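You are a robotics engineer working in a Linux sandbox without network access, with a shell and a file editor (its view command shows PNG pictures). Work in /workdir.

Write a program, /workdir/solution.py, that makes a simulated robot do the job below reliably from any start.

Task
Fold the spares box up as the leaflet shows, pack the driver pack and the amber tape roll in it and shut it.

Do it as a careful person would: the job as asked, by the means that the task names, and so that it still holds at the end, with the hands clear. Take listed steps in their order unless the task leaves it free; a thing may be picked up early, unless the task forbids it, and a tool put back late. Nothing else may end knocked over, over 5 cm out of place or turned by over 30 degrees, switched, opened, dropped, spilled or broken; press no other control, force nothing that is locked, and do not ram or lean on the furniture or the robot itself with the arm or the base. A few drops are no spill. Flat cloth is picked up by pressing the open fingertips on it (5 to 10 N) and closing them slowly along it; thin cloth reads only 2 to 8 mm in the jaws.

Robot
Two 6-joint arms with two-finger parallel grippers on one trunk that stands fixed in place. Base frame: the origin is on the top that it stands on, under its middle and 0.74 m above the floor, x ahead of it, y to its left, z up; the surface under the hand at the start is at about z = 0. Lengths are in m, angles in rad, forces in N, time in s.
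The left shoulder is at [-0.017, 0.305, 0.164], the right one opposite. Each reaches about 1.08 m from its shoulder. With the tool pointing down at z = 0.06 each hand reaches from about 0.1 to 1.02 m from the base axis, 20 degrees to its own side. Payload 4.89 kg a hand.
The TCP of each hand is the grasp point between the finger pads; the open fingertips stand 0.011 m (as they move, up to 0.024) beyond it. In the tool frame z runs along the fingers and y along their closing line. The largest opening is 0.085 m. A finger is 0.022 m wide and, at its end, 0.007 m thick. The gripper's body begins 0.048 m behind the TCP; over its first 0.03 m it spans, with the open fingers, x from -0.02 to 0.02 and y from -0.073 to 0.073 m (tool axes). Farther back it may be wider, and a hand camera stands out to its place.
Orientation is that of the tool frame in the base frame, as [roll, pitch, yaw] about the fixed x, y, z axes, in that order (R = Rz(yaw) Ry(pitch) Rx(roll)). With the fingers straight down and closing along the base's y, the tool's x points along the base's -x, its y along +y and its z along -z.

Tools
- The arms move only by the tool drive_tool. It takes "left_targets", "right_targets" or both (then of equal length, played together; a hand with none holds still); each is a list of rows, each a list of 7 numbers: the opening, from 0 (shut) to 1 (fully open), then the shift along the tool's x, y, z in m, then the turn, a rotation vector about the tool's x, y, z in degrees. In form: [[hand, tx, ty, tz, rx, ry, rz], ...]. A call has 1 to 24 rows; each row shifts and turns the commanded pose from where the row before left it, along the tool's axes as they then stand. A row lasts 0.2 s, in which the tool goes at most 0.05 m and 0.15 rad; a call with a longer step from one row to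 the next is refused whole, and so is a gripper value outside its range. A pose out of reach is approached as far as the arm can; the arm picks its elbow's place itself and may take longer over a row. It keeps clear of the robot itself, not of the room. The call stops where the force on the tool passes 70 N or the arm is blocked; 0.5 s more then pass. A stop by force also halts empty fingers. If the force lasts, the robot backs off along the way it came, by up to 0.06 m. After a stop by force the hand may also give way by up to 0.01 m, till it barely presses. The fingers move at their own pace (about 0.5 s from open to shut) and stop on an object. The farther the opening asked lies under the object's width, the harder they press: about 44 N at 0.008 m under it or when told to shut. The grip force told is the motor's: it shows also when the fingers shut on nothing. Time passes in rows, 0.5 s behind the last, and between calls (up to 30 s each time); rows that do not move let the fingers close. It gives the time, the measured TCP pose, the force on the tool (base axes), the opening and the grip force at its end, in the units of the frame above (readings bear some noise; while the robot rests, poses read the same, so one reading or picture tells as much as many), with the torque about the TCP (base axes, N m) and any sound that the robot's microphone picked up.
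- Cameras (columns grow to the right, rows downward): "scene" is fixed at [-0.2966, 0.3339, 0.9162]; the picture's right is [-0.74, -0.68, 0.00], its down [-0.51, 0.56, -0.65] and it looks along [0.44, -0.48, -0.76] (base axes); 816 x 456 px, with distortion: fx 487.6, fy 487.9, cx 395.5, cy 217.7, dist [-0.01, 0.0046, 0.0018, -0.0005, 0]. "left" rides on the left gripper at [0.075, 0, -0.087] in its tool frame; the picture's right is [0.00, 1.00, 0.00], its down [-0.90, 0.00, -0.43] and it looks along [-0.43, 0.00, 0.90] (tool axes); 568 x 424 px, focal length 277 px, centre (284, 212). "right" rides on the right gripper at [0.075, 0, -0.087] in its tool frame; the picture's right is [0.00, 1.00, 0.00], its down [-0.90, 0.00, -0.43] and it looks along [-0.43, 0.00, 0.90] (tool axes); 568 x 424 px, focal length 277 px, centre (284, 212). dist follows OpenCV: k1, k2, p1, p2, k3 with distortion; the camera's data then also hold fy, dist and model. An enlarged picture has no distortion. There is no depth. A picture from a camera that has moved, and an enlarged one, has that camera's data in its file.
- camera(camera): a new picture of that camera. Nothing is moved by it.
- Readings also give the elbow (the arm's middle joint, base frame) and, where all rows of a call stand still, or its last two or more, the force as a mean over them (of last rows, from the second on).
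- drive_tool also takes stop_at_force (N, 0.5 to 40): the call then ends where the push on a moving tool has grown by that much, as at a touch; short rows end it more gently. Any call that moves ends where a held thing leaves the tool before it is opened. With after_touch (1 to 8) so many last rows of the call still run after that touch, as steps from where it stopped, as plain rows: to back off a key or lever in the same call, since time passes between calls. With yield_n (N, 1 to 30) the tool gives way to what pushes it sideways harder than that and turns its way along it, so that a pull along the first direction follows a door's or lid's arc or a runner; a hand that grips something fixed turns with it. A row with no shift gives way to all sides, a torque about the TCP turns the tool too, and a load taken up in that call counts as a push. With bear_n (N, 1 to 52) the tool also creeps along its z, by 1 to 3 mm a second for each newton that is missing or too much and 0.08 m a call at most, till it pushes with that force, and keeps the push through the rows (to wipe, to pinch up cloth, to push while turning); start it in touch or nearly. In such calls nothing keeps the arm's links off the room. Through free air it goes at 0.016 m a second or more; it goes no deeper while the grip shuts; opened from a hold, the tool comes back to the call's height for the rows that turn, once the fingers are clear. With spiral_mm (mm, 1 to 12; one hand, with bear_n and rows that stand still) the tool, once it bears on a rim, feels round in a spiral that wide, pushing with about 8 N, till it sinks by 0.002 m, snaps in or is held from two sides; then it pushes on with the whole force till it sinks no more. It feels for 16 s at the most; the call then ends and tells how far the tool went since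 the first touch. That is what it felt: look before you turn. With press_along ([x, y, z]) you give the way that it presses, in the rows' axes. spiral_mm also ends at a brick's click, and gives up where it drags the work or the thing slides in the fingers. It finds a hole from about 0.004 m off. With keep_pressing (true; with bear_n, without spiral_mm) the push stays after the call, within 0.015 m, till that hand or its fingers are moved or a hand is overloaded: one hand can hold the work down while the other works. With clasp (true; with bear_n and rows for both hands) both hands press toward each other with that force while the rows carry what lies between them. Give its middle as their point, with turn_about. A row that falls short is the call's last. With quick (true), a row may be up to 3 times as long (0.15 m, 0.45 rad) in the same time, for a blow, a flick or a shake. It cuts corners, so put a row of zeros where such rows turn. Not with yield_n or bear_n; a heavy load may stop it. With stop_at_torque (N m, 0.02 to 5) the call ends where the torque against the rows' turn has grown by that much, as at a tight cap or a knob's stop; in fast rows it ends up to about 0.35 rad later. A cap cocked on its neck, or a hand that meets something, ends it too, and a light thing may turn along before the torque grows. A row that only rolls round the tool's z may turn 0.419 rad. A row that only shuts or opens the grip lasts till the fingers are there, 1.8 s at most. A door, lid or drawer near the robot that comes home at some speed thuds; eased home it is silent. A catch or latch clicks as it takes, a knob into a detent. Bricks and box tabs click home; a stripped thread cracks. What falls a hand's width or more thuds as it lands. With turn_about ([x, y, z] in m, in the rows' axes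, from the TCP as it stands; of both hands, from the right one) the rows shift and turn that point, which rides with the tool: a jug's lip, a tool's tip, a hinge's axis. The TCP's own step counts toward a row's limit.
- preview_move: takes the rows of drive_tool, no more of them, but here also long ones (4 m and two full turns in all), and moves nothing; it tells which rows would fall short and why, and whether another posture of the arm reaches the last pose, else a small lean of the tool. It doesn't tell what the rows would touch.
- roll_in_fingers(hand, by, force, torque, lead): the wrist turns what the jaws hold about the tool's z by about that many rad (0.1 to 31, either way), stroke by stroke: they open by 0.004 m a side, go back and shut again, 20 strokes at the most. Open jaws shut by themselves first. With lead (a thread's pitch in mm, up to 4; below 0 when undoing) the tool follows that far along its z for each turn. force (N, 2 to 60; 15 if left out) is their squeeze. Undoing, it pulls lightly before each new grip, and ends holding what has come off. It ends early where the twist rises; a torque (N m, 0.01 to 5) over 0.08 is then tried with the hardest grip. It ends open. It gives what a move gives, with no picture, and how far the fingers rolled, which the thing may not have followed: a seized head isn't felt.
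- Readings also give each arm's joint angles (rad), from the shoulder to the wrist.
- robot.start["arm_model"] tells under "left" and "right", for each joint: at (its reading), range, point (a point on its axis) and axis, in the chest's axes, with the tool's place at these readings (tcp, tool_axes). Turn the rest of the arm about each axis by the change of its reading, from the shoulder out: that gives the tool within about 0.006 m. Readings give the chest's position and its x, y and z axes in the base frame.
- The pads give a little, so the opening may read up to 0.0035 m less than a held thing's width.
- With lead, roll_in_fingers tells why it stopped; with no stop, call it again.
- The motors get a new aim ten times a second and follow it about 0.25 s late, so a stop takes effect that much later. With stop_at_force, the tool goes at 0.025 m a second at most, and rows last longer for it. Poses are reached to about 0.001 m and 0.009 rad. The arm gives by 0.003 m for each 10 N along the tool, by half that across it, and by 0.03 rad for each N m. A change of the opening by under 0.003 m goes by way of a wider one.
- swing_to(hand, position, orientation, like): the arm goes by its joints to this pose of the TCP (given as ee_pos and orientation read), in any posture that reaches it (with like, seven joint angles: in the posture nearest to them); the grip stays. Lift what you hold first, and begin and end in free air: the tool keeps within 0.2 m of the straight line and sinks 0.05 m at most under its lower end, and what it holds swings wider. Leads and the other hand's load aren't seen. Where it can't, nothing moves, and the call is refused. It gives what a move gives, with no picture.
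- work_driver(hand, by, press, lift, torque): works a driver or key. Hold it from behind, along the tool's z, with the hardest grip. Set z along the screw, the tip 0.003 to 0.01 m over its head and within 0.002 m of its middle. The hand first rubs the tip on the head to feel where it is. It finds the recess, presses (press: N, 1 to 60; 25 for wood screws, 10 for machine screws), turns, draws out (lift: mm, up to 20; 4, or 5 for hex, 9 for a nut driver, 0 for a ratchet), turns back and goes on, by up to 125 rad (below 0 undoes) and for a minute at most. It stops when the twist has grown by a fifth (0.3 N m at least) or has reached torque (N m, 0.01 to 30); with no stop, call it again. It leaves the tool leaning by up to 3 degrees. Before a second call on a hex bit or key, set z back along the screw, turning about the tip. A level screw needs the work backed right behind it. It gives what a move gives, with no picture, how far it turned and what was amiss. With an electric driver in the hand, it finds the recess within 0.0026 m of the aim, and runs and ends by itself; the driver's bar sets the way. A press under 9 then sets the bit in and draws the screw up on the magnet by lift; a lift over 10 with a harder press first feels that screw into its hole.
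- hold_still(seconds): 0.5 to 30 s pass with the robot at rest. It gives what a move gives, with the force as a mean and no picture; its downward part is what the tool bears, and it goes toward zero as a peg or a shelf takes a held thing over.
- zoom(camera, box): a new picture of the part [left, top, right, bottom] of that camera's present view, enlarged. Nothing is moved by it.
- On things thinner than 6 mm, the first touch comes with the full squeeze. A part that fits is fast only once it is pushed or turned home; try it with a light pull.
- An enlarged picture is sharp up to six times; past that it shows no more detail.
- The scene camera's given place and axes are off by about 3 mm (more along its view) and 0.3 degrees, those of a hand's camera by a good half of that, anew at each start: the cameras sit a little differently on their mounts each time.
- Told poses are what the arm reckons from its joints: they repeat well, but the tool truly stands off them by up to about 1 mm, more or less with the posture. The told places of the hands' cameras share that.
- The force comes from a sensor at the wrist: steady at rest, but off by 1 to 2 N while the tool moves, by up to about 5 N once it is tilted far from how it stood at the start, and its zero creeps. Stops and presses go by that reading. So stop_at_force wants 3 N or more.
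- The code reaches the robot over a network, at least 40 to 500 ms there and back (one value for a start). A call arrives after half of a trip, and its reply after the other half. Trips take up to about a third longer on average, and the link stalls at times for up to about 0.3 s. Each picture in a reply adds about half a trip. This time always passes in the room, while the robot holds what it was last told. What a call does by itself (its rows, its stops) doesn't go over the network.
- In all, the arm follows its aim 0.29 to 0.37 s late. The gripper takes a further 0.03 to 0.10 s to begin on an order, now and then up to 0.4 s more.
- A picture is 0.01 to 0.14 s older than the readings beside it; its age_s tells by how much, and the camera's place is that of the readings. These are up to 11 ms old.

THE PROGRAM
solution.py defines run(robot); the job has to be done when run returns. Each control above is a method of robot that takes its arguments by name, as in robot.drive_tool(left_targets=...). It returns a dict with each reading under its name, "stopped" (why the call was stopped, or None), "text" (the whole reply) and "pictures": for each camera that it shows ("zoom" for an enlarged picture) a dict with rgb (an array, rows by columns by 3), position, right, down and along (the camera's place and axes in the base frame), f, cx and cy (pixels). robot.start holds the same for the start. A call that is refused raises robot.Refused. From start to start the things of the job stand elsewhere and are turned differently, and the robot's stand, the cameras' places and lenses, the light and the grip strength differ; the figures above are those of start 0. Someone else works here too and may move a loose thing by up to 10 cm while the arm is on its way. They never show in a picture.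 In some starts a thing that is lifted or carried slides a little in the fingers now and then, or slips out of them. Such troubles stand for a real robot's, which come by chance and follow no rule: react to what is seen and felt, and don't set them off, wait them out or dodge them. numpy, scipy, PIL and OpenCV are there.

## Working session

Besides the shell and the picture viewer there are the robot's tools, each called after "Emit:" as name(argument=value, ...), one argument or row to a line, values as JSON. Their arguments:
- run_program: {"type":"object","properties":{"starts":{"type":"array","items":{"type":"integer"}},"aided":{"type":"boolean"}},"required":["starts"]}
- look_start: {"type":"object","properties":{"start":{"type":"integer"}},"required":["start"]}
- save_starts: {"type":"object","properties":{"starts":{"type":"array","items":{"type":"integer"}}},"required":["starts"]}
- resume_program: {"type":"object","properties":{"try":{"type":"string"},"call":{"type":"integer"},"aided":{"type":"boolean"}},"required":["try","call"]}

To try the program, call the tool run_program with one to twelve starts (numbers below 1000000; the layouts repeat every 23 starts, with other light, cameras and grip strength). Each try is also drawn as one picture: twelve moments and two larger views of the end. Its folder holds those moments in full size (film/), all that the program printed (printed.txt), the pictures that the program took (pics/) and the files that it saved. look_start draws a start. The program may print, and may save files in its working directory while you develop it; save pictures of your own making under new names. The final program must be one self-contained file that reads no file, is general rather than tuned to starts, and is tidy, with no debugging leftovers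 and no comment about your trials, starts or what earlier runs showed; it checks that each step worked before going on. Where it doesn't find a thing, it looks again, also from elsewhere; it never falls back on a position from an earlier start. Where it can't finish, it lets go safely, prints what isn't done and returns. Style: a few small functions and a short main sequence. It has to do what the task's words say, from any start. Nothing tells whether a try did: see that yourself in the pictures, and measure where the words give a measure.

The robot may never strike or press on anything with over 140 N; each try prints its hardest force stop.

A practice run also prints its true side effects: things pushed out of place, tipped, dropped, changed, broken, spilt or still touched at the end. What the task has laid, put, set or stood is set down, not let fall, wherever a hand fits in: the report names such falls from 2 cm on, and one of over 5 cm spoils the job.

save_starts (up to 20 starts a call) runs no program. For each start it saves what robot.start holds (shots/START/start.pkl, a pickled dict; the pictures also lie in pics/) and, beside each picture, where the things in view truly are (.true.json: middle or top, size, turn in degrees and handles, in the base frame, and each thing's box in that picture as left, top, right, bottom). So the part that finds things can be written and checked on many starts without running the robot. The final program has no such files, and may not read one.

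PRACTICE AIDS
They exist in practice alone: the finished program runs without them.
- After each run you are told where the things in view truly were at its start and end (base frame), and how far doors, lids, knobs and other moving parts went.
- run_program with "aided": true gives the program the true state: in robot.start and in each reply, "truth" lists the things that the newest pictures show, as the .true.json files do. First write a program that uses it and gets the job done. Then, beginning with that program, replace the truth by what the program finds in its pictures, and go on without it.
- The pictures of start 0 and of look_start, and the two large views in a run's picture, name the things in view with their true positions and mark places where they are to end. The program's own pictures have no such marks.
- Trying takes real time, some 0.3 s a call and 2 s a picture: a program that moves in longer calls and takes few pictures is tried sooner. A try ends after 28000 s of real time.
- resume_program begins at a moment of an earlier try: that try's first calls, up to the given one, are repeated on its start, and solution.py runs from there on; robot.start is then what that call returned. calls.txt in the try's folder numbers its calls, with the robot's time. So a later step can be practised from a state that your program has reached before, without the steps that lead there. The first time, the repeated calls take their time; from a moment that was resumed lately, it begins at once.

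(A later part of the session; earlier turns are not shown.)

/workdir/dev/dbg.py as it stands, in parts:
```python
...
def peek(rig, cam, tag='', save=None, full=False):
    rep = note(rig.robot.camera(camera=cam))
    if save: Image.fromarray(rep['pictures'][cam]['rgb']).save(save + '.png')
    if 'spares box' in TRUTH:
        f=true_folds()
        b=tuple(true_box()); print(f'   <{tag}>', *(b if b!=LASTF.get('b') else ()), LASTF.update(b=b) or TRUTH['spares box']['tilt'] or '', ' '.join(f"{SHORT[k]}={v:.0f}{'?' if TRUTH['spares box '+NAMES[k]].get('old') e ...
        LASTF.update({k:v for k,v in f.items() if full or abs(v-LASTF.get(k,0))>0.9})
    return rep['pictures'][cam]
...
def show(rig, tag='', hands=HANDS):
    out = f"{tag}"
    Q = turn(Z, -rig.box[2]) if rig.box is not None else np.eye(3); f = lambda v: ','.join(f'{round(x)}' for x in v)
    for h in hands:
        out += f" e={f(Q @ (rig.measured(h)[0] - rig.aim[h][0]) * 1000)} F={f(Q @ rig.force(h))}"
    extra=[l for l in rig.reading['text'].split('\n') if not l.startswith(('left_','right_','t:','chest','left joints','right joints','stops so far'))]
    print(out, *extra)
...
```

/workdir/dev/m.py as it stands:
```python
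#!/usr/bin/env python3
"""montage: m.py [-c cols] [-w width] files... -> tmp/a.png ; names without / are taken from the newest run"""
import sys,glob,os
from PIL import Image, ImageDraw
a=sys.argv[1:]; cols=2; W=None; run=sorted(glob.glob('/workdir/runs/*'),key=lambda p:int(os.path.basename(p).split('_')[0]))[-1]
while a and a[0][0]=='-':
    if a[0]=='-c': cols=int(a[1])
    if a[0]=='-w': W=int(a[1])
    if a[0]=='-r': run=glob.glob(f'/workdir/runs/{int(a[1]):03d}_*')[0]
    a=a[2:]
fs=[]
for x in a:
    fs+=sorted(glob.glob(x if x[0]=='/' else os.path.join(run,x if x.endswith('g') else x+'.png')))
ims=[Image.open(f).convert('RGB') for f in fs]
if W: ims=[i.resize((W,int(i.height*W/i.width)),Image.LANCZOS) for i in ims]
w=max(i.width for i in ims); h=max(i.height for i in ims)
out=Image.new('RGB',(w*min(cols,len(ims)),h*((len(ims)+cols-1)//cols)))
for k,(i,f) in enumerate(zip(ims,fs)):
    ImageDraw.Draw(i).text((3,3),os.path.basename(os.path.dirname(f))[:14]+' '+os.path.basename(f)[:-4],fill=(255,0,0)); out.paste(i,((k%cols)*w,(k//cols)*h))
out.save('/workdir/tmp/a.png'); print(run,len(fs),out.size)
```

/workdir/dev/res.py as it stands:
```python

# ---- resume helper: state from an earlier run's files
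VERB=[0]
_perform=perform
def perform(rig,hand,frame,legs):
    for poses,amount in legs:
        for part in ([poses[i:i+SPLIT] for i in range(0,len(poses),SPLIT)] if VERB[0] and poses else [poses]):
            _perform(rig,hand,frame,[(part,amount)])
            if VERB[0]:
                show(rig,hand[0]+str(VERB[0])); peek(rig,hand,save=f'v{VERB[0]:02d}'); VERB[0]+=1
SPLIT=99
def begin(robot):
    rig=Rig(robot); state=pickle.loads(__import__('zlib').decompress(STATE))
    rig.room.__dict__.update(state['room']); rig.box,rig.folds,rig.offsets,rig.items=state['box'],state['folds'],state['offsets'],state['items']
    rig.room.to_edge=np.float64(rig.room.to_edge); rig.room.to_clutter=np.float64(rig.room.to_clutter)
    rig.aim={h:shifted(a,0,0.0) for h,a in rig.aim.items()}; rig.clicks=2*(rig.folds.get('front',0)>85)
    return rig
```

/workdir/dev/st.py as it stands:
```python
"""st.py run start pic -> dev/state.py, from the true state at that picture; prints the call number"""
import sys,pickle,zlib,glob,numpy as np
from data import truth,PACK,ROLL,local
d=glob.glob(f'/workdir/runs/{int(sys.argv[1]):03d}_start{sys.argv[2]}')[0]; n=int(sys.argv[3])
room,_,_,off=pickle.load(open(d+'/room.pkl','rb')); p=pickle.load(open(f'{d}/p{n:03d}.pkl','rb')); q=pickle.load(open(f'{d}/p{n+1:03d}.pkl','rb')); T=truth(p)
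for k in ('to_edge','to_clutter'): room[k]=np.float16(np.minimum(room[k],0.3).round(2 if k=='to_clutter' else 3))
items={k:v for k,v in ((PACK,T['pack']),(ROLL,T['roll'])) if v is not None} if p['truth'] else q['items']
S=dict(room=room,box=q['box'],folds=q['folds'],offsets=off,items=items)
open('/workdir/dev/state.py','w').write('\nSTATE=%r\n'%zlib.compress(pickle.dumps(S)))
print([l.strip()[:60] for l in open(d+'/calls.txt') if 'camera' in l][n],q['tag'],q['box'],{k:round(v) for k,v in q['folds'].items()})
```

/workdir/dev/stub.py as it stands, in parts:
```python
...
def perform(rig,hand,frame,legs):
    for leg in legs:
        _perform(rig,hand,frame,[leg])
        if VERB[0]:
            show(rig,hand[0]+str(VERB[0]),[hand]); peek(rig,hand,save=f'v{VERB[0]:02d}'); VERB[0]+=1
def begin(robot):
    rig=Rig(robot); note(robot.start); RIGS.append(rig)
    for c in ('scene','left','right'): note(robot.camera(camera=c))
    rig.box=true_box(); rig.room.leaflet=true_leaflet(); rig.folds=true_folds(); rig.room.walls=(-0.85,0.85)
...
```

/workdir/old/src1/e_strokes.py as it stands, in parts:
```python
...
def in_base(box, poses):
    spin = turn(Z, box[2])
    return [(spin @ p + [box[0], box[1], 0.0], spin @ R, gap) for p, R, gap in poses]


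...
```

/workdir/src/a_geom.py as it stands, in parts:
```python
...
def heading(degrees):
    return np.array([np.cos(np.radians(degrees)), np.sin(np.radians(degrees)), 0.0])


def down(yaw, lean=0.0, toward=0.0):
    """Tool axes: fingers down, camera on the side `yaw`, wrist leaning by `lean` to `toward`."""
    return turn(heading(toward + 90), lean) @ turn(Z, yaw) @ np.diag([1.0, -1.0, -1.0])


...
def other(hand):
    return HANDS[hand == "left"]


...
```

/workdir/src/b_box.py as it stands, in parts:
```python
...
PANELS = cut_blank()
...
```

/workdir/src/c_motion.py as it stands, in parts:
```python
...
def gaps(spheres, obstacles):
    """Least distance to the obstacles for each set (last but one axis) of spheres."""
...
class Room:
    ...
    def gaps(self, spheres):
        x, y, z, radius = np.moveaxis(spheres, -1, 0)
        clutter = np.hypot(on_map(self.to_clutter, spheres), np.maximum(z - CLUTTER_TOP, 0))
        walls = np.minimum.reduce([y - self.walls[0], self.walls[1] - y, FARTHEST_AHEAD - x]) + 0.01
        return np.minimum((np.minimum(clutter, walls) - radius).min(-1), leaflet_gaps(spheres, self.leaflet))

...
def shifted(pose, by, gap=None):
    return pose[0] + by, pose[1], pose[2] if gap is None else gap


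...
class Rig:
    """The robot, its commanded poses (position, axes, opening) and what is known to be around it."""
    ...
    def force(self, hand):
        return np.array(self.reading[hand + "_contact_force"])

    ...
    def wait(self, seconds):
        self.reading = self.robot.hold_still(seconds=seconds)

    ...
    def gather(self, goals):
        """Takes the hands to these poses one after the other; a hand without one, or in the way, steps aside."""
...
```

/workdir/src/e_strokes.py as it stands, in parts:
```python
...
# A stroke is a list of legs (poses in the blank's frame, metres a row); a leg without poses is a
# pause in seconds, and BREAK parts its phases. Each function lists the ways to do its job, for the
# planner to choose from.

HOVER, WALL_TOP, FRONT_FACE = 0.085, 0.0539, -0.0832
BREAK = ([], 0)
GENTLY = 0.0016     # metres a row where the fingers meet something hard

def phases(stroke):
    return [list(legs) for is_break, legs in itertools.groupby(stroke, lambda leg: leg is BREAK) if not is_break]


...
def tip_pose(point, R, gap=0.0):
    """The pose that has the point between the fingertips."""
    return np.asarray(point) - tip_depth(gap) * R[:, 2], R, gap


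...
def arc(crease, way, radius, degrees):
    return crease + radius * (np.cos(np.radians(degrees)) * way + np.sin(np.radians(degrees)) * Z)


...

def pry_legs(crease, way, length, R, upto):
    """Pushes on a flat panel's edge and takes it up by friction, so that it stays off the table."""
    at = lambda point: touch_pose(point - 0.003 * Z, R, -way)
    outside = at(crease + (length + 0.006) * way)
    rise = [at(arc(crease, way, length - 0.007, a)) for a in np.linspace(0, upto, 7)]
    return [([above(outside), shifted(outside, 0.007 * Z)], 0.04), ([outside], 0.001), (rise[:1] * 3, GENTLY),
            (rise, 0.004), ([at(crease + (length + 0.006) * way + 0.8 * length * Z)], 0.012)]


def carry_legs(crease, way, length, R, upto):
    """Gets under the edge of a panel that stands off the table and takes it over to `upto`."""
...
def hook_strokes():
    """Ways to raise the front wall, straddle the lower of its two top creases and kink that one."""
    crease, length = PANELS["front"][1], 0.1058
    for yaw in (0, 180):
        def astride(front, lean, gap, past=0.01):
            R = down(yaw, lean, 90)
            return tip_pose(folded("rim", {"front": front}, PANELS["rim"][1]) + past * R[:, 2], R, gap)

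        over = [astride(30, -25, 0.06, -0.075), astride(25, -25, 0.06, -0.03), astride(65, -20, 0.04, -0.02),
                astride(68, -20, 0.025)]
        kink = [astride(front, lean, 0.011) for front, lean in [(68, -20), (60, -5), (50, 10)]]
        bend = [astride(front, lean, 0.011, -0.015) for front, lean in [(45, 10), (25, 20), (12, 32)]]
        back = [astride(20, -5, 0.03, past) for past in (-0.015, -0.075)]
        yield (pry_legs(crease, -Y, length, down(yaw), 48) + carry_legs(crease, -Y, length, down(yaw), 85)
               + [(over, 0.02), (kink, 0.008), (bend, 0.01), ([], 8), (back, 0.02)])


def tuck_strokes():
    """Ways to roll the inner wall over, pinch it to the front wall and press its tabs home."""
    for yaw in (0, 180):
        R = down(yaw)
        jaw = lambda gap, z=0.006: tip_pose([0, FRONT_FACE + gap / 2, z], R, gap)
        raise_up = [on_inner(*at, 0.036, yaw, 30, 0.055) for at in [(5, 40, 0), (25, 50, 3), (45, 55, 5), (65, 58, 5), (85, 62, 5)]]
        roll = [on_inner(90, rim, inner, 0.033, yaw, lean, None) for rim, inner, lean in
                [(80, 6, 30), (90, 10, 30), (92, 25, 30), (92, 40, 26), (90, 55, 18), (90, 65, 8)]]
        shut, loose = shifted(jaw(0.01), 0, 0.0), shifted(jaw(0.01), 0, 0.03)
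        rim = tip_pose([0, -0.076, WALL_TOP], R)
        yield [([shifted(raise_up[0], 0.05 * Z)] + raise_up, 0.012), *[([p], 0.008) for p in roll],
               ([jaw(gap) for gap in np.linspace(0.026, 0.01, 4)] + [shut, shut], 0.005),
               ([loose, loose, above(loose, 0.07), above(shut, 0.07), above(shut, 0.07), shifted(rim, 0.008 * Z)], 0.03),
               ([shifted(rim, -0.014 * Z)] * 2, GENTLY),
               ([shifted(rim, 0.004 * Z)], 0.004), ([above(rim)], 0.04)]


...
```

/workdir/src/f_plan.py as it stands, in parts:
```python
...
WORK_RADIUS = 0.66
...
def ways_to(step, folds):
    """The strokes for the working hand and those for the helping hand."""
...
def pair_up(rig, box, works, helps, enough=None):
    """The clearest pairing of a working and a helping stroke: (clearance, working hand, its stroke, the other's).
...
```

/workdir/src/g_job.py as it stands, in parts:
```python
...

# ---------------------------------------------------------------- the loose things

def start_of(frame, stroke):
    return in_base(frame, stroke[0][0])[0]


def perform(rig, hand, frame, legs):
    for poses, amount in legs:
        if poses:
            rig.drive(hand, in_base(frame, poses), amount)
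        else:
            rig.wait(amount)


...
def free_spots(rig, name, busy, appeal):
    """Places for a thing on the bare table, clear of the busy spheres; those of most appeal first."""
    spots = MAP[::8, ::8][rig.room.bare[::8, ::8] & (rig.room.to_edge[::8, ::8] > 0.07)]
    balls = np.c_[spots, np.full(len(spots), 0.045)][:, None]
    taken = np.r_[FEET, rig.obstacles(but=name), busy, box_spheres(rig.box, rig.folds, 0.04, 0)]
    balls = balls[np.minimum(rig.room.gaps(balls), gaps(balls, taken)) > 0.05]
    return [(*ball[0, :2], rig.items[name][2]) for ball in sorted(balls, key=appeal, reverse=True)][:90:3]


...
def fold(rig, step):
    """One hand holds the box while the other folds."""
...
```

```bash
cd /workdir; dev/s
```

```text
[0=0] -0.8,-0.7,0.4 walls [-1. 1.] x -0.11 0.73 clutter 2299 slide pack {t=114 right passed its limit [ 0.0814 -0.2029  0.0289]} S- S+ {t=224 right passed its limit  [-0.091  -0.1855  0.0239]} slide FE- slide BE- slide BE+ slide roll pack {t=550 left passed its limit a [0.6401 0.7406 0.0818]} [FAILED in carry : the left arm was held up (stopped in row 4 (left hand): the] slide FE+ slide hook<RIM=4/0> hook slide tuck cc slide W- W+ slide flap loosen roll slide pack [FAILED in carry : the driver pack doesn't stay put] pack {t=1291 left passed its limit a [0.6664 0.7084 0.0789]} [FAILED in carry : the left arm was held up (stopped in row 5 (left hand): the] pack {t=1320 left passed its limit a [0.6682 0.7182 0.0791]} [FAILED in carry : the left arm was held up (stopped in row 4 (left hand): the] pack {t=1350 left passed its limit a [0.6671 0.7063 0.0863]} [FAILED in carry : the left arm was held up (stopped in row 4 (left hand): the] pack [FAILED in carry : the driver pack can't be reached] [Stopped, as 'driver pack' didn't work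 out. Not done: driver pack, shut.] [end t 1393.3 cpu 84] err 2.1
[1=1] leaflet None None walls [-1. 0.505] x -0.07 0.3 clutter 1 slide pack pack S- S+ BE- BE+ slide FE- FE+ slide hook<RIM=3/6> hook hook slide tuck cc slide W+ slide W- slide flap slide loosen pack roll shut [end t 1553.8 cpu 90] err 2.7
[3=3] 7.7,0.4,0.8 walls [-1. 1.] x -0.055 0.78 clutter 2260 slide S- slide pack S+ FE- FE+ BE- BE+ hook<RIM=4/0> hook tuck<FR=50/50><RIM=57/56><IN=46/44> tuck tuck tuck tuck<IN=56/50> [Stopped, as 'tuck' didn't work out. Not done: tuck, wing-, wing+, flap, loosen, driver pack, amber tape roll, shut.] [end t 902.3 cpu 55] err 1.3
[6=6] None walls [-1. 1.] x -0.07 0.395 clutter 437 S+ slide S- FE- FE+ BE- BE+ hook {t=446 right passed its limit  [ 0.0942 -0.0931  0.0238]} slide roll tuck cc W- {t=651 left passed its limit a [0.0859 0.1152 0.0239]} W+ slide flap loosen pack roll shut {t=959 right passed its limit  [ 0.2775 -0.1804  0.0738]} [end t 998.3 cpu 59] err 4.2
[11=11] -0.5,-0.5,0.4 walls [-1. 1.] x -0.105 0.73 clutter 2334 slide pack S-<BE-=-15/0> S+ FE- slide roll FE+ BE- BE+ hook<RIM=5/0> hook tuck cc slide W- W+ flap {t=980 right passed its limit  [ 0.1069 -0.1025  0.0243]} loosen pack roll shut [end t 1215.0 cpu 67] err 3.0
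[14=14] -3.7,-1.3,-1.0 walls [-0.555 1. ] x -0.07 0.775 clutter 1931 slide {t=100 left passed its limit a [0.1256 0.2085 0.0292]} {t=115 left passed its limit  [0.1613 0.085  0.0292]} S- S+ FE- FE+ BE- slide BE+ hook<RIM=6/9> hook hook hook hook [Stopped, as 'hook' didn't work out. Not done: hook, tuck, wing-, wing+, flap, loosen, driver pack, amber tape roll, shut.] [end t 976.3 cpu 47] err 1.2
```

```bash
cd /workdir/dev; grep -B1 -m1 "# hook" ../runs/074_start14/log.txt | cut -c1-80;  grep -B1 -m1 "# tuck" ../runs/074_start3/log.txt | cut -c1-130; cat > at <<'E'
#!/bin/bash
# at run start tag [n]: state before the n-th occurrence of a step
cd /workdir/dev; d=$(printf "../runs/%03d_start$2" $1)
p=$(grep -E "^# |<t=" $d/log.txt | grep -B1 -m${4:-1} -F "# $3" | grep "<t=" | tail -1 | sed 's/.* p\([0-9]*\) .*/\1/'); python3 st.py $1 $2 $p
E
chmod +x at; ./at 74 14 hook; cat > t1.py <<'E'
SPLIT=3
def _run(robot):
    rig=begin(robot); VERB[0]=1; fold(rig,'hook')
E
sed -i 's/show(rig,hand\[0\]+str(VERB\[0\]));/show(rig,hand[0]+str(VERB[0]),[hand]);/' res.py; ./b spy state res t1
```

```text
   <t=624 p43 0.225,0.123,152 n=2 a=0.99> e=-0.7,0.7,-0.3 BE+=89/80
# hook
   <t=586 p53 0.259,-0.079,175 n=2 a=0.99> e=-0.2,-0.1,-0.1 S-=83/84 FR=31/33 RIM=46/26 IN=1/20
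# tuck
214 625.5 s camera hook [  0.225   0.123 151.714] {'side-': 87, 'side+': 85, 'front ear-': 80, 'front ear+': 82, 'back ear-': 88, 'back ear+': 80}
```

Emit:
resume_program(
  try="074_start14",
  call=214,
  aided=true,
)

```text
start 14: the program ran to its end; ended at 714 s after 53 calls; force stops 2, the hardest at 70 N; side effects: none; picture: runs/075_start14/film.png
truly, at the start (base frame, m): spares box middle [0.078, 0.233, 0.002], turned 158.0 degrees; driver pack middle [0.307, 0.521, 0.009], turned -8.0 degrees; spares box inside top [0.078, 0.231, 0.003], turned 158.0 degrees; amber tape roll middle [0.162, 0.622, 0.008], turned 63.0 degrees; box leaflet middle [0.492, 0.183, 0.133], turned -99.0 degrees; spares box left side middle [0.182, 0.191, 0.002], turned to -0.0 degrees (shut 90.0, open 0.0); spares box left back ear middle [0.142, 0.092, 0.002], turned to 0.0 degrees (shut 90.0, open 0.0); spares box left front ear middle [0.222, 0.291, 0.002], turned to -0.0 degrees (shut 90.0, open 0.0); spares box left lid wing middle [0.093, -0.002, 0.002], turned to 0.0 degrees (shut 90.0, open 0.0)
truly, at the end (base frame, m): spares box middle [0.224, 0.123, 0.002], turned 151.0 degrees; driver pack middle [0.307, 0.521, 0.009], turned -8.0 degrees; spares box inside top [0.223, 0.121, 0.003], turned 151.0 degrees; amber tape roll middle [0.162, 0.622, 0.008], turned 63.0 degrees; spares box inner wall middle [0.288, 0.24, 0.056], turned to 1.4 degrees (shut 90.0, open 0.0); spares box wall top middle [0.285, 0.235, 0.028], turned to 49.1 degrees (shut 90.0, open 0.0); spares box left back ear middle [0.24, 0.024, 0.031], turned to 89.0 degrees (shut 90.0, open 0.0); spares box front wall middle [0.274, 0.215, 0.013], turned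 to 27.3 degrees (shut 90.0, open 0.0); spares box back wall middle [0.173, 0.029, 0.002], turned to -0.0 degrees (shut 90.0, open 0.0); spares box right front ear middle [0.21, 0.223, 0.03], turned to 83.7 degrees (shut 90.0, open 0.0); spares box left front ear middle [0.317, 0.166, 0.031], turned to 81.7 degrees (shut 90.0, open 0.0); spares box right back ear middle [0.132, 0.083, 0.03], turned to 88.6 degrees (shut 90.0, open 0.0); spares box lid middle [0.124, -0.061, 0.002], turned to 0.0 degrees (shut 90.0, open 0.0); spares box left lid wing middle [0.212, -0.112, 0.002], turned to 0.1 degrees (shut 90.0, open 0.0); spares box left side middle [0.303, 0.08, 0.027], turned to 82.2 degrees (shut 90.0, open 0.0); spares box right lid wing middle [0.033, -0.015, 0.002], turned to 0.1 degrees (shut 90.0, open 0.0)
truly, parts that move: spares box left side turns from 90 (shut) to 0 (open) degrees: -0 at the start, -0 to 143.7 on the way, 82.2 at the end; spares box left back ear turns from 90 (shut) to 0 (open) degrees: 0 at the start, -21.1 to 150.1 on the way, 89 at the end; spares box left front ear turns from 90 (shut) to 0 (open) degrees: -0 at the start, -21.2 to 138.5 on the way, 81.7 at the end; spares box left lid wing turns from 90 (shut) to 0 (open) degrees: 0 at the start, 0 to 0.1 on the way, 0.1 at the end; spares box back wall turns from 90 (shut) to 0 (open) degrees: -0 at the start, -0.5 to 0.7 on the way, -0 at the end; spares box lid turns from 90 (shut) to 0 (open) degrees: -0 at the start, -0.2 to 0.7 on the way, 0 at the end; spares box right back ear turns from 90 (shut) to 0 (open) degrees: 0 at the start, -12.3 to 149.7 on the way, 88.6 at the end; spares box right side turns from 90 (shut) to 0 (open) degrees: -0 at the start, -0 to 140.5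 on the way, 83.2 at the end
```

```bash
cd /workdir; dev/l; python3 dev/m.py -c 4 -w 380 'v0[4-9]' 'v1[0-1]'
```

```text
#### /workdir/runs/075_start14
# hook
r1 e=-1,0,0 F=0,0,0 <> 0.225 0.124 152.0  S-=86 S+=84 FE-=82 FE+=84 BE-=89 BE+=89
r2 e=-1,0,10 F=1,6,28 <>  
l3 e=1,2,0 F=1,0,1 <>  
l4 e=1,1,2 F=3,1,11 <>  
l5 e=0,-5,2 F=0,-21,7 <>  
l6 e=0,-2,1 F=1,-13,3 <> 0.225 0.123 152.0  RIM=14 IN=14
l7 e=0,1,0 F=0,-1,1 <>  RIM=6 IN=-2
l8 e=1,1,0 F=0,-1,1 <>  
l9 e=1,1,0 F=0,0,1 <>  
l10 e=1,2,-1 F=0,-1,1 <>  
l11 e=0,0,0 F=1,-6,1 <>  FR=8 RIM=22 IN=10
l12 e=0,1,0 F=-1,-4,2 <>  FR=37 RIM=33 IN=13
l13 e=0,1,0 F=0,-2,3 <>  S-=84 FE-=84 FR=61 RIM=36 IN=11
l14 e=0,1,0 F=1,-4,3 <>  FE-=82 FR=24 RIM=25 IN=5
l15 e=1,1,0 F=0,0,1 <>  FR=23 RIM=17 IN=1
l16 e=1,1,0 F=0,-3,1 <> 1 FR=44 RIM=21 IN=3
l17 e=0,1,1 F=0,-5,2 <>  S-=83 FE-=83 FR=56 RIM=17 IN=1
l18 e=1,4,0 F=1,5,3 <> 0.226 0.124 151.0  S+=83 FE-=82 FR=50 RIM=41 IN=7
l19 e=0,0,1 F=-1,-3,5 <> 0.226 0.123 151.0  FR=27 RIM=84 IN=10
l20 e=0,0,0 F=-1,-2,5 <>  RIM=85 IN=9
l21 e=1,0,0 F=0,-1,1 <>  RIM=49 IN=1
r22 e=1,0,-1 F=-1,0,0 <> 0.224 0.123 151.0  
r23 e=0,0,0 F=-1,0,0 <>  
end t 712.7 cpu 5
/workdir/runs/075_start14 8 (1520, 566)
```

View /workdir/tmp/a.png

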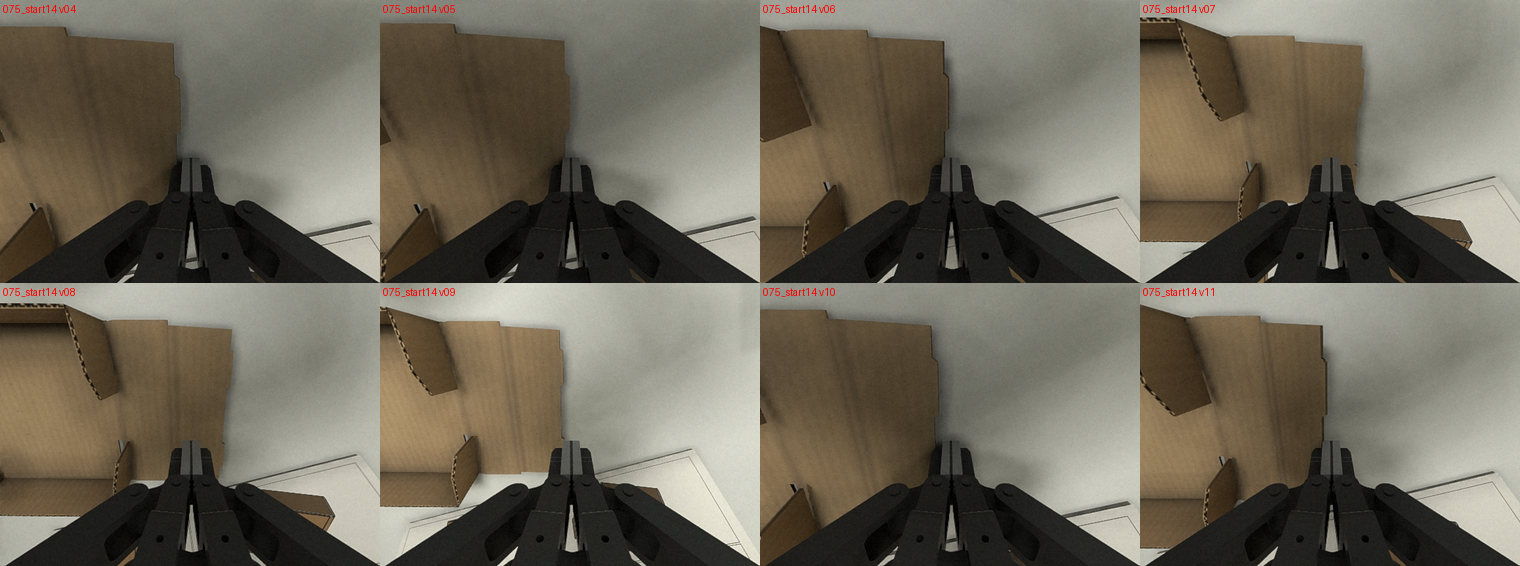

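```bash
cd /workdir/dev; cat > t1.py <<'E'
SPLIT=2
def hook_strokes():
    crease, length = PANELS["rim"][1], 0.0549
    for yaw in (0, 180):
        catch, over, back = carry_legs(crease, -Y, length, down(yaw), 125)
        yield pry_legs(crease, -Y, length, down(yaw), 45) + [catch, over, ([], 8), back]
def _run(robot):
    rig=begin(robot); VERB[0]=1; fold(rig,'hook')
E
./b spy state res t1
```

```text
(no output)
```

Emit:
resume_program(
  try="074_start14",
  call=214,
  aided=true,
)

```text
start 14: the program ran to its end; ended at 701 s after 53 calls; force stops 0; side effects: none; picture: runs/076_start14/film.png
truly, at the start (base frame, m): spares box middle [0.078, 0.233, 0.002], turned 158.0 degrees; driver pack middle [0.307, 0.521, 0.009], turned -8.0 degrees; spares box inside top [0.078, 0.231, 0.003], turned 158.0 degrees; amber tape roll middle [0.162, 0.622, 0.008], turned 63.0 degrees; box leaflet middle [0.492, 0.183, 0.133], turned -99.0 degrees; spares box left side middle [0.182, 0.191, 0.002], turned to -0.0 degrees (shut 90.0, open 0.0); spares box left back ear middle [0.142, 0.092, 0.002], turned to 0.0 degrees (shut 90.0, open 0.0); spares box left front ear middle [0.222, 0.291, 0.002], turned to -0.0 degrees (shut 90.0, open 0.0); spares box left lid wing middle [0.093, -0.002, 0.002], turned to 0.0 degrees (shut 90.0, open 0.0)
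truly, at the end (base frame, m): spares box middle [0.225, 0.123, 0.002], turned 151.0 degrees; driver pack middle [0.307, 0.521, 0.009], turned -8.0 degrees; spares box inside top [0.224, 0.122, 0.003], turned 151.0 degrees; amber tape roll middle [0.162, 0.622, 0.008], turned 63.0 degrees; spares box inner wall middle [0.296, 0.253, 0.026], turned to 70.5 degrees (shut 90.0, open 0.0); spares box left back ear middle [0.24, 0.026, 0.029], turned to 89.1 degrees (shut 90.0, open 0.0); spares box right back ear middle [0.134, 0.083, 0.03], turned to 88.7 degrees (shut 90.0, open 0.0); spares box wall top middle [0.29, 0.243, 0.002], turned to 1.4 degrees (shut 90.0, open 0.0); spares box front wall middle [0.277, 0.217, 0.002], turned to 0.0 degrees (shut 90.0, open 0.0); spares box back wall middle [0.174, 0.029, 0.002], turned to 0.1 degrees (shut 90.0, open 0.0); spares box left side middle [0.303, 0.081, 0.027], turned to 86.2 degrees (shut 90.0, open 0.0); spares box right side middle [0.147, 0.166, 0.027], turned to 84.2 degrees (shut 90.0, open 0.0); spares box right front ear middle [0.211, 0.224, 0.03], turned to 83.6 degrees (shut 90.0, open 0.0); spares box left front ear middle [0.317, 0.167, 0.029], turned to 81.7 degrees (shut 90.0, open 0.0); spares box lid middle [0.125, -0.06, 0.002], turned to -0.2 degrees (shut 90.0, open 0.0); box leaflet middle [0.492, 0.183, 0.133], turned -99.0 degrees
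truly, parts that move: spares box left side turns from 90 (shut) to 0 (open) degrees: -0 at the start, -0 to 86.2 on the way, 86.2 at the end; spares box left back ear turns from 90 (shut) to 0 (open) degrees: 0 at the start, 0 to 89.2 on the way, 89.1 at the end; spares box left front ear turns from 90 (shut) to 0 (open) degrees: -0 at the start, -0 to 81.7 on the way, 81.7 at the end; spares box left lid wing turns from 90 (shut) to 0 (open) degrees: 0 at the start, 0 to 0.1 on the way, 0.1 at the end; spares box right back ear turns from 90 (shut) to 0 (open) degrees: 88.8 at the start, 88.7 to 88.8 on the way, 88.7 at the end; spares box right side turns from 90 (shut) to 0 (open) degrees: 84.3 at the start, 84.2 to 84.3 on the way, 84.2 at the end; spares box back wall turns from 90 (shut) to 0 (open) degrees: 0 at the start, 0 to 0.2 on the way, 0.1 at the end; spares box lid turns from 90 (shut) to 0 (open) degrees: 0 at the start, -0.2 to 0 on the way, -0.2 at the end
```

```bash
cd /workdir; dev/l; cd dev; ./at 74 3 tuck; cat > t2.py <<'E'
SPLIT=3
def _run(robot):
    rig=begin(robot); VERB[0]=1; fold(rig,'tuck')
E
./b spy state res t2
```

```text
#### /workdir/runs/076_start14
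# hook
r1 e=0,0,0 F=0,-1,0 <> 0.225 0.124 152.0  S-=86 S+=84 FE-=82 FE+=84 BE-=89 BE+=89
r2 e=0,-1,10 F=0,7,26 <>  
l3 e=0,2,-1 F=0,-1,2 <>  
l4 e=0,2,2 F=3,1,11 <> 0.226 0.124 152.0  
l5 e=-1,-5,2 F=2,-22,7 <> 0.225 0.123 151.0  
l6 e=-1,-5,2 F=2,-21,7 <>  
l7 e=-1,-4,1 F=0,-20,2 <>  RIM=3 IN=3
l8 e=-1,-4,2 F=-1,-18,6 <>  RIM=11 IN=11
l9 e=-1,-4,3 F=2,-17,8 <>  RIM=14 IN=23
l10 e=-1,-3,4 F=1,-15,10 <>  RIM=12 IN=34
l11 e=1,2,0 F=0,-1,0 <>  RIM=-0 IN=13
l12 e=0,1,0 F=-1,-3,1 <>  IN=12
l13 e=0,-5,3 F=3,-23,9 <> 0.225 0.122 151.0  RIM=2 IN=24
l14 e=-1,-3,4 F=4,-16,13 <> 0.224 0.122 151.0  RIM=8 IN=44
l15 e=0,0,1 F=0,-5,4 <> 0.225 0.122 151.0  RIM=11 IN=70
l16 e=0,2,0 F=-1,-3,2 <>  FR=4 IN=91
l17 e=0,1,0 F=0,-3,2 <>  FR=8 IN=109
l18 e=0,1,0 F=0,-4,3 <> 0.225 0.123 151.0  IN=119
l19 e=0,1,0 F=0,-3,2 <>  
l20 e=0,2,0 F=0,-2,1 <>  FR=1 RIM=4 IN=94
l21 e=0,1,0 F=0,-1,1 <>  RIM=1 IN=70
l22 e=1,2,0 F=0,-1,0 <>  
r23 e=0,-1,0 F=0,0,0 <>  
r24 e=0,0,0 F=0,-1,0 <>  
end t 700.6 cpu 6
265 586.0 s camera tuck [  0.259  -0.079 174.861] {'side-': 84, 'side+': 82, 'front ear-': 80, 'front ear+': 80, 'back ear-': 88, 'back ear+': 88, 'front': 33, 'rim': 26, 'inner': 20}
```

Emit:
resume_program(
  try="074_start3",
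  call=265,
  aided=true,
)

```text
start 3: the program ran to its end; ended at 644 s after 50 calls; force stops 0; side effects: none; picture: runs/077_start3/film.png
truly, at the start (base frame, m): spares box middle [0.179, -0.08, 0.002], turned -146.0 degrees; driver pack middle [0.31, 0.153, 0.009], turned 61.0 degrees; spares box inside top [0.18, -0.081, 0.003], turned -146.0 degrees; amber tape roll middle [0.125, 0.164, 0.008], turned 0.0 degrees; box leaflet middle [0.539, -0.031, 0.133], turned -72.0 degrees; spares box left lid wing middle [0.383, -0.198, 0.002], turned to 0.0 degrees (shut 90.0, open 0.0); spares box left back ear middle [0.332, -0.105, 0.002], turned to 0.0 degrees (shut 90.0, open 0.0); spares box lid middle [0.297, -0.253, 0.002], turned to 0.0 degrees (shut 90.0, open 0.0); spares box left side middle [0.272, -0.016, 0.002], turned to 0.0 degrees (shut 90.0, open 0.0); spares box lid flap middle [0.352, -0.333, 0.002], turned to 0.0 degrees (shut 90.0, open 0.0); spares box back wall middle [0.24, -0.168, 0.002], turned to -0.0 degrees (shut 90.0, open 0.0)
truly, at the end (base frame, m): spares box middle [0.259, -0.077, 0.002], turned 175.0 degrees; driver pack middle [0.32, 0.46, 0.009], turned -117.0 degrees; spares box inside top [0.258, -0.079, 0.003], turned 175.0 degrees; amber tape roll middle [0.125, 0.164, 0.008], turned 0.0 degrees; spares box inner wall middle [0.266, 0.016, 0.058], turned to 44.8 degrees (shut 90.0, open 0.0); spares box wall top middle [0.268, 0.038, 0.042], turned to 57.2 degrees (shut 90.0, open 0.0); spares box front wall middle [0.267, 0.022, 0.02], turned to 46.7 degrees (shut 90.0, open 0.0); spares box left back ear middle [0.312, -0.161, 0.029], turned to 88.5 degrees (shut 90.0, open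 0.0); spares box left front ear middle [0.324, -0.001, 0.029], turned to 83.3 degrees (shut 90.0, open 0.0); spares box right front ear middle [0.205, 0.009, 0.03], turned to 83.0 degrees (shut 90.0, open 0.0); spares box back wall middle [0.25, -0.184, 0.002], turned to -0.0 degrees (shut 90.0, open 0.0); spares box right back ear middle [0.192, -0.15, 0.03], turned to 89.9 degrees (shut 90.0, open 0.0); spares box left side middle [0.347, -0.084, 0.027], turned to 86.1 degrees (shut 90.0, open 0.0); spares box right side middle [0.17, -0.07, 0.027], turned to 84.2 degrees (shut 90.0, open 0.0); spares box lid middle [0.242, -0.286, 0.002], turned to 0.0 degrees (shut 90.0, open 0.0); spares box left lid wing middle [0.343, -0.297, 0.002], turned to 0.1 degrees (shut 90.0, open 0.0)
truly, parts that move: spares box left lid wing turns from 90 (shut) to 0 (open) degrees: 0 at the start, 0 to 0.1 on the way, 0.1 at the end; spares box left back ear turns from 90 (shut) to 0 (open) degrees: 0 at the start, -20.8 to 149.3 on the way, 88.5 at the end; spares box lid turns from 90 (shut) to 0 (open) degrees: 0 at the start, -0.1 to 0.8 on the way, 0 at the end; spares box left side turns from 90 (shut) to 0 (open) degrees: 0 at the start, 0 to 143.6 on the way, 86.1 at the end; spares box lid flap turns from 90 (shut) to 0 (open) degrees: 0 at the start, 0 to 0 on the way, -0 at the end; spares box back wall turns from 90 (shut) to 0 (open) degrees: -0 at the start, -0.2 to 4.4 on the way, -0 at the end; spares box left front ear turns from 90 (shut) to 0 (open) degrees: -0 at the start, -20.8 to 139.3 on the way, 83.3 at the end; spares box front wall turns from 90 (shut) to 0 (open) degrees: -0 at the start, -1 to 88.8 on the way, 46.7 at the end
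```

```bash
cd /workdir; dev/l; python3 dev/m.py -c 4 -w 380 'v0[4-9]' 'v1[0-5]'
```

```text
#### /workdir/runs/077_start3
# tuck
r1 e=1,1,-1 F=-1,1,0 <> 0.259 -0.079 175.0  S-=83? S+=82 FE-=82 FE+=83 BE-=89 BE+=90 FR=31 RIM=46 IN=1
r2 e=0,1,10 F=8,3,36 <>  
l3 e=0,0,0 F=0,1,-2 <>  
l4 e=0,0,1 F=-1,-1,0 <>  FE-=91 FE+=92 FR=83 RIM=65 IN=5
l5 e=0,0,1 F=1,1,3 <>  S-=86 S+=86 FE-=97 FE+=98 FR=86 RIM=77 IN=11
l6 e=-1,0,2 F=1,1,3 <>  S-=89 S+=89 FE-=94 FE+=95 RIM=89
l7 e=0,0,1 F=-2,1,5 <>  FE-=89 FE+=89 RIM=92 IN=22
l8 e=0,0,0 F=0,3,1 <>  FR=88 RIM=96 IN=33
l9 e=0,1,0 F=0,4,1 <> 0.259 -0.078 175.0  RIM=97 IN=42
l10 e=0,1,1 F=2,3,3 <>  IN=52
l11 e=-1,2,4 F=2,4,12 <>  FR=89 RIM=89 IN=74
l12 e=-1,3,4 F=1,6,12 <>  RIM=81 IN=86
l13 e=0,0,0 F=0,0,0 <>  S-=86 S+=84 FE-=84 FE+=83 FR=51 RIM=57 IN=45
l14 e=0,1,0 F=0,0,4 <>  FE-=83 FR=46 RIM=64 IN=50
l15 e=-1,2,15 F=8,-2,39 <>  S-=90 S+=90 FE-=93 FE+=94 FR=47 RIM=59 IN=64
l16 e=0,0,-1 F=1,0,1 <>  S-=89 S+=89 FE-=87 FE+=88 FR=46 RIM=62 IN=58
l17 e=0,0,-1 F=0,0,0 <>  S-=86 S+=84 FE-=83 FE+=83 RIM=57 IN=45
r18 e=0,0,-1 F=-1,0,-1 <> 0.259 -0.077 175.0  
r19 e=0,1,-1 F=0,1,0 <>  
end t 643.6 cpu 5
/workdir/runs/077_start3 12 (1520, 849)
```

View /workdir/tmp/a.png

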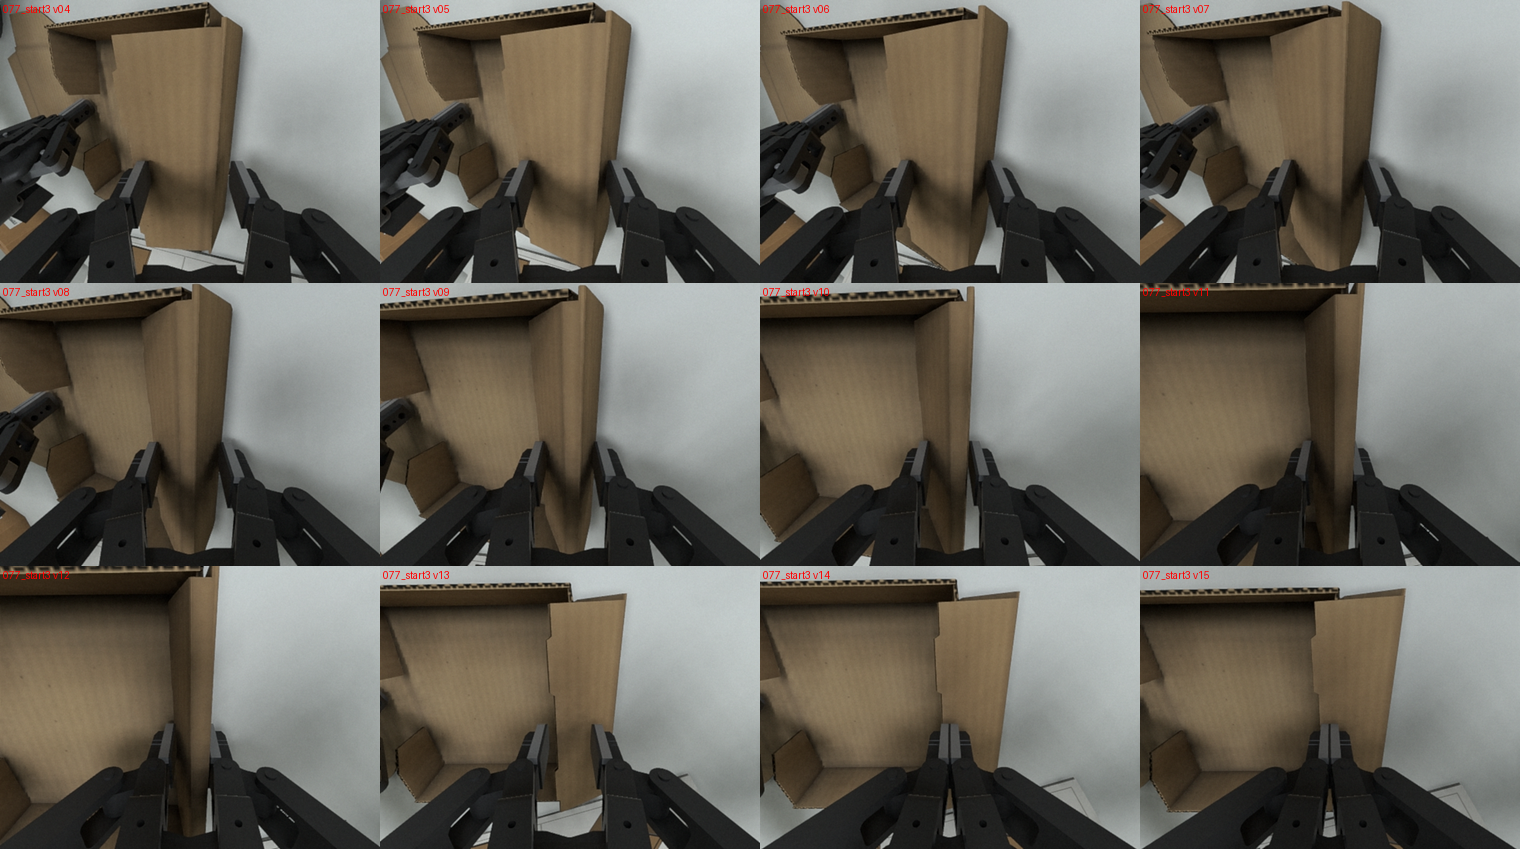

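```bash
cd /workdir/dev; grep -n "" ../runs/077_start3/calls.txt | sed -n '266,300p' | awk '{printf "%s %s %s; ", $1,$2,$4}'; sed -i 's/F={f(Q @ rig.force(h))}"/F={f(Q @ rig.force(h))} o={rig.opening(h)*1000:.0f} g={rig.reading[h+chr(95)+"grasp_force"]:.0f}"/' dbg.py
cat > t2.py <<'E'
SPLIT=1
def _run(robot):
    rig=begin(robot); h='left'
    _, hand, stroke, hold = pair_up(rig, rig.box, *map(Choice, ways_to('tuck', rig.folds)))
    rig.gather({hand: start_of(rig.box, stroke), other(hand): start_of(rig.box, hold)}); perform(rig,other(hand),rig.box,phases(hold)[0])
    perform(rig,hand,rig.box,stroke[:7]); R=stroke[7][0][0][1]; VERB[0]=1
    jaw = lambda gap, z: tip_pose([0, FRONT_FACE + gap / 2, z], R, gap)
    z=0.016; shut=shifted(jaw(0.01,z),0,0.0)
    perform(rig,hand,rig.box,[([jaw(g,z) for g in (0.026,0.02,0.015,0.01)]+[shut,shifted(shut,0.003*Z),shifted(shut,-0.004*Y),shifted(shut,0.003*Y)],0.005)])
E
./b spy state res t2
```

```text
266:266 591.6 drive_tool; 267:267 592.6 drive_tool; 268:268 594.1 drive_tool; 269:269 595.1 hold_still; 270:270 595.2 camera; 271:271 595.4 camera; 272:272 596.9 drive_tool; 273:273 597.0 camera; 274:274 600.6 drive_tool; 275:275 600.7 camera; 276:276 603.6 drive_tool; 277:277 603.7 camera; 278:278 606.6 drive_tool; 279:279 606.6 camera; 280:280 608.1 drive_tool; 281:281 608.2 camera; 282:282 609.5 drive_tool; 283:283 609.5 camera; 284:284 610.9 drive_tool; 285:285 612.8 drive_tool; 286:286 613.8 drive_tool; 287:287 613.9 camera; 288:288 615.6 drive_tool; 289:289 615.6 camera; 290:290 617.2 drive_tool; 291:291 619.1 drive_tool; 292:292 620.0 drive_tool; 293:293 620.0 camera; 294:294 621.6 drive_tool; 295:295 623.5 drive_tool; 296:296 624.4 drive_tool; 297:297 624.5 camera; 298:298 626.5 drive_tool; 299:299 626.6 camera; 300:300 628.7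 drive_tool; 
```

Emit:
resume_program(
  try="074_start3",
  call=265,
  aided=true,
)

```text
start 3: the program ran to its end; ended at 632 s after 34 calls; force stops 0; side effects: spares box front is still touched; spares box inner is still touched; spares box back is still touched; picture: runs/078_start3/film.png
truly, at the start (base frame, m): spares box middle [0.179, -0.08, 0.002], turned -146.0 degrees; driver pack middle [0.31, 0.153, 0.009], turned 61.0 degrees; spares box inside top [0.18, -0.081, 0.003], turned -146.0 degrees; amber tape roll middle [0.125, 0.164, 0.008], turned 0.0 degrees; box leaflet middle [0.539, -0.031, 0.133], turned -72.0 degrees; spares box left lid wing middle [0.383, -0.198, 0.002], turned to 0.0 degrees (shut 90.0, open 0.0); spares box left back ear middle [0.332, -0.105, 0.002], turned to 0.0 degrees (shut 90.0, open 0.0); spares box lid middle [0.297, -0.253, 0.002], turned to 0.0 degrees (shut 90.0, open 0.0); spares box left side middle [0.272, -0.016, 0.002], turned to 0.0 degrees (shut 90.0, open 0.0); spares box lid flap middle [0.352, -0.333, 0.002], turned to 0.0 degrees (shut 90.0, open 0.0); spares box back wall middle [0.24, -0.168, 0.002], turned to -0.0 degrees (shut 90.0, open 0.0)
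truly, at the end (base frame, m): spares box middle [0.259, -0.076, 0.002], turned 175.0 degrees; driver pack middle [0.32, 0.46, 0.009], turned -117.0 degrees; spares box inside top [0.259, -0.078, 0.003], turned 175.0 degrees; amber tape roll middle [0.125, 0.164, 0.008], turned 0.0 degrees; spares box wall top middle [0.266, 0.001, 0.054], turned to 71.6 degrees (shut 90.0, open 0.0); spares box inner wall middle [0.265, -0.002, 0.029], turned to 108.6 degrees (shut 90.0, open 0.0); spares box front wall middle [0.266, 0.005, 0.027], turned to 90.5 degrees (shut 90.0, open 0.0); spares box back wall middle [0.25, -0.183, 0.001], turned to -0.0 degrees (shut 90.0, open 0.0); spares box right front ear middle [0.208, 0.006, 0.028], turned to 90.0 degrees (shut 90.0, open 0.0); spares box left back ear middle [0.311, -0.16, 0.027], turned to 88.5 degrees (shut 90.0, open 0.0); spares box right back ear middle [0.194, -0.149, 0.028], turned to 89.9 degrees (shut 90.0, open 0.0); spares box lid middle [0.242, -0.285, 0.002], turned to 0.8 degrees (shut 90.0, open 0.0); spares box left side middle [0.346, -0.083, 0.027], turned to 89.2 degrees (shut 90.0, open 0.0); spares box right side middle [0.172, -0.069, 0.027], turned to 88.4 degrees (shut 90.0, open 0.0); spares box left lid wing middle [0.343, -0.296, 0.003], turned to 0.1 degrees (shut 90.0, open 0.0); spares box right lid wing middle [0.14, -0.28, 0.003], turned to 0.3 degrees (shut 90.0, open 0.0)
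truly, parts that move: spares box left lid wing turns from 90 (shut) to 0 (open) degrees: 0 at the start, 0 to 0.1 on the way, 0.1 at the end; spares box left back ear turns from 90 (shut) to 0 (open) degrees: 0 at the start, 0 to 88.6 on the way, 88.5 at the end; spares box lid turns from 90 (shut) to 0 (open) degrees: 0 at the start, 0 to 0.8 on the way, 0.8 at the end; spares box left side turns from 90 (shut) to 0 (open) degrees: 0 at the start, 0 to 90.1 on the way, 89.2 at the end; spares box lid flap turns from 90 (shut) to 0 (open) degrees: 0 at the start, 0 to 0 on the way, 0 at the end; spares box back wall turns from 90 (shut) to 0 (open) degrees: -0 at the start, -0.1 to 0.5 on the way, -0 at the end; spares box inner wall turns from 90 (shut) to 0 (open) degrees: 1.4 at the start, 1.4 to 109.3 on the way, 108.6 at the end; spares box right front ear turns from 90 (shut) to 0 (open) degrees: 83 at the start, 83 to 97.7 on the way, 90 at the end
```

```bash
cd /workdir; dev/l
```

```text
#### /workdir/runs/078_start3
l1 e=0,-1,2 F=0,-3,6 o=28 g=4 <> 0.259 -0.077 175.0  S-=90 S+=90 FE-=90 FE+=90 BE-=88 BE+=90 FR=89 RIM=97 IN=55
l2 e=0,-1,1 F=1,0,6 o=22 g=9 <>  IN=63
l3 e=0,1,1 F=0,3,5 o=21 g=16 <>  RIM=93 IN=69
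l4 e=0,2,2 F=2,8,4 o=20 g=23 <>  RIM=88 IN=75
l5 e=0,2,2 F=2,7,6 o=20 g=22 <>  RIM=87 IN=76
l6 e=0,2,0 F=-1,8,0 o=18 g=19 <> 1 RIM=83 IN=82
l7 e=0,1,2 F=1,2,7 o=9 g=26 <> 0.259 -0.076 175.0  S+=88 FR=90 RIM=71 IN=109
l8 e=0,-6,2 F=1,-19,10 o=9 g=26 <>  
end t 631.8 cpu 3
```

```bash
cd /workdir; python3 - <<'E'
s=open('src/e_strokes.py').read()
s=s.replace("jaw = lambda gap, z=0.006: tip_pose([0, FRONT_FACE + gap / 2, z], R, gap)","jaw = lambda gap: tip_pose([0, FRONT_FACE + gap / 2, 0.014], R, gap)")
s=s.replace('''               ([jaw(gap) for gap in np.linspace(0.026, 0.01, 4)] + [shut, shut], 0.005),
''','''               ([jaw(gap) for gap in np.linspace(0.026, 0.01, 4)] + [shut, shut], 0.005),
               ([shifted(shut, up * Z - out * Y) for out, up in [(0.003, 0.004), (0.007, 0.004), (0.007, 0), (0, 0), (0, -0.009)]], GENTLY),
''')
s=s.replace('''    """Ways to roll the inner wall over, pinch it to the front wall and press its tabs home."""''','''    """Ways to roll the inner wall over, pinch it to the front wall, rake its tabs to their slots and press them home."""''')
s=s.replace('''BREAK = ([], 0)
''','''BREAK, FEEL = ([], 0), ([], 0.5)
''')
s=s.replace('''# pause in seconds, and BREAK parts its phases. Each function lists the ways to do its job, for the
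# planner to choose from.''','''# pause in seconds, BREAK parts its phases, and FEEL sets the push on the blank's front edge by the
# force sensor. Each function lists the ways to do its job, for the planner to choose from.''')
s=s.replace("def pry_legs(crease, way, length, R, upto):","def pry_legs(crease, way, length, R, upto, push=0.007):").replace("arc(crease, way, length - 0.007, a)","arc(crease, way, length - push, a)")
s=s.replace('''        yield (pry_legs(crease, -Y, length, down(yaw), 48) + carry_legs(crease, -Y, length, down(yaw), 85)''','''        pry = pry_legs(crease, -Y, length, down(yaw), 48, 0.0045)
        yield (pry[:3] + [FEEL] + pry[3:] + carry_legs(crease, -Y, length, down(yaw), 85)''')
open('src/e_strokes.py','w').write(s)
s=open('src/g_job.py').read()
s=s.replace('''    for poses, amount in legs:
        if poses:
            rig.drive(hand, in_base(frame, poses), amount)
        else:
            rig.wait(amount)
''','''    for leg in legs:
        poses, amount = leg
        rig.drive(hand, in_base(frame, poses), amount) if poses else rig.wait(amount)
        if leg is FEEL:
            outward = heading(frame[2] - 90)
            frame = frame + outward * (rig.force(hand) @ outward - EDGE_PUSH) / ARM_STIFFNESS
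''')
s=s.replace('''# ---------------------------------------------------------------- the loose things

def start_of''','''# ---------------------------------------------------------------- the loose things

EDGE_PUSH, ARM_STIFFNESS = 12.0, 3200.0     # N, N/m


def start_of''')
s=s.replace('''    balls = balls[np.minimum(rig.room.gaps(balls), gaps(balls, taken)) > 0.05]''','''    balls = balls[(np.minimum(rig.room.gaps(balls), gaps(balls, taken)) > 0.05) & (np.linalg.norm(spots, axis=1) < WORK_RADIUS + 0.05)]''')
open('src/g_job.py','w').write(s)
s=open('dev/res.py').read()
a=s.index("_perform=perform"); b=s.index("SPLIT=99")
s=s[:a]+'''_drive=Rig.drive; _perform=perform; INSIDE=[0]
def perform(*a):
    INSIDE[0]=1
    try: _perform(*a)
    finally: INSIDE[0]=0
def drive(rig,hand,poses,*a):
    if not (VERB[0] and INSIDE[0]): return _drive(rig,hand,poses,*a)
    for i in range(0,len(poses),SPLIT):
        _drive(rig,hand,poses[i:i+SPLIT],*a); show(rig,hand[0]+str(VERB[0]),[hand]); peek(rig,hand,save=f'v{VERB[0]:02d}'); VERB[0]+=1
Rig.drive=drive
'''+s[b:]
open('dev/res.py','w').write(s)
E
cd dev; cat > t2.py <<'E'
SPLIT=2
def _run(robot):
    rig=begin(robot); VERB[0]=1; fold(rig,'tuck')
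E
./b spy state res t2
```

```text
(no output)
```

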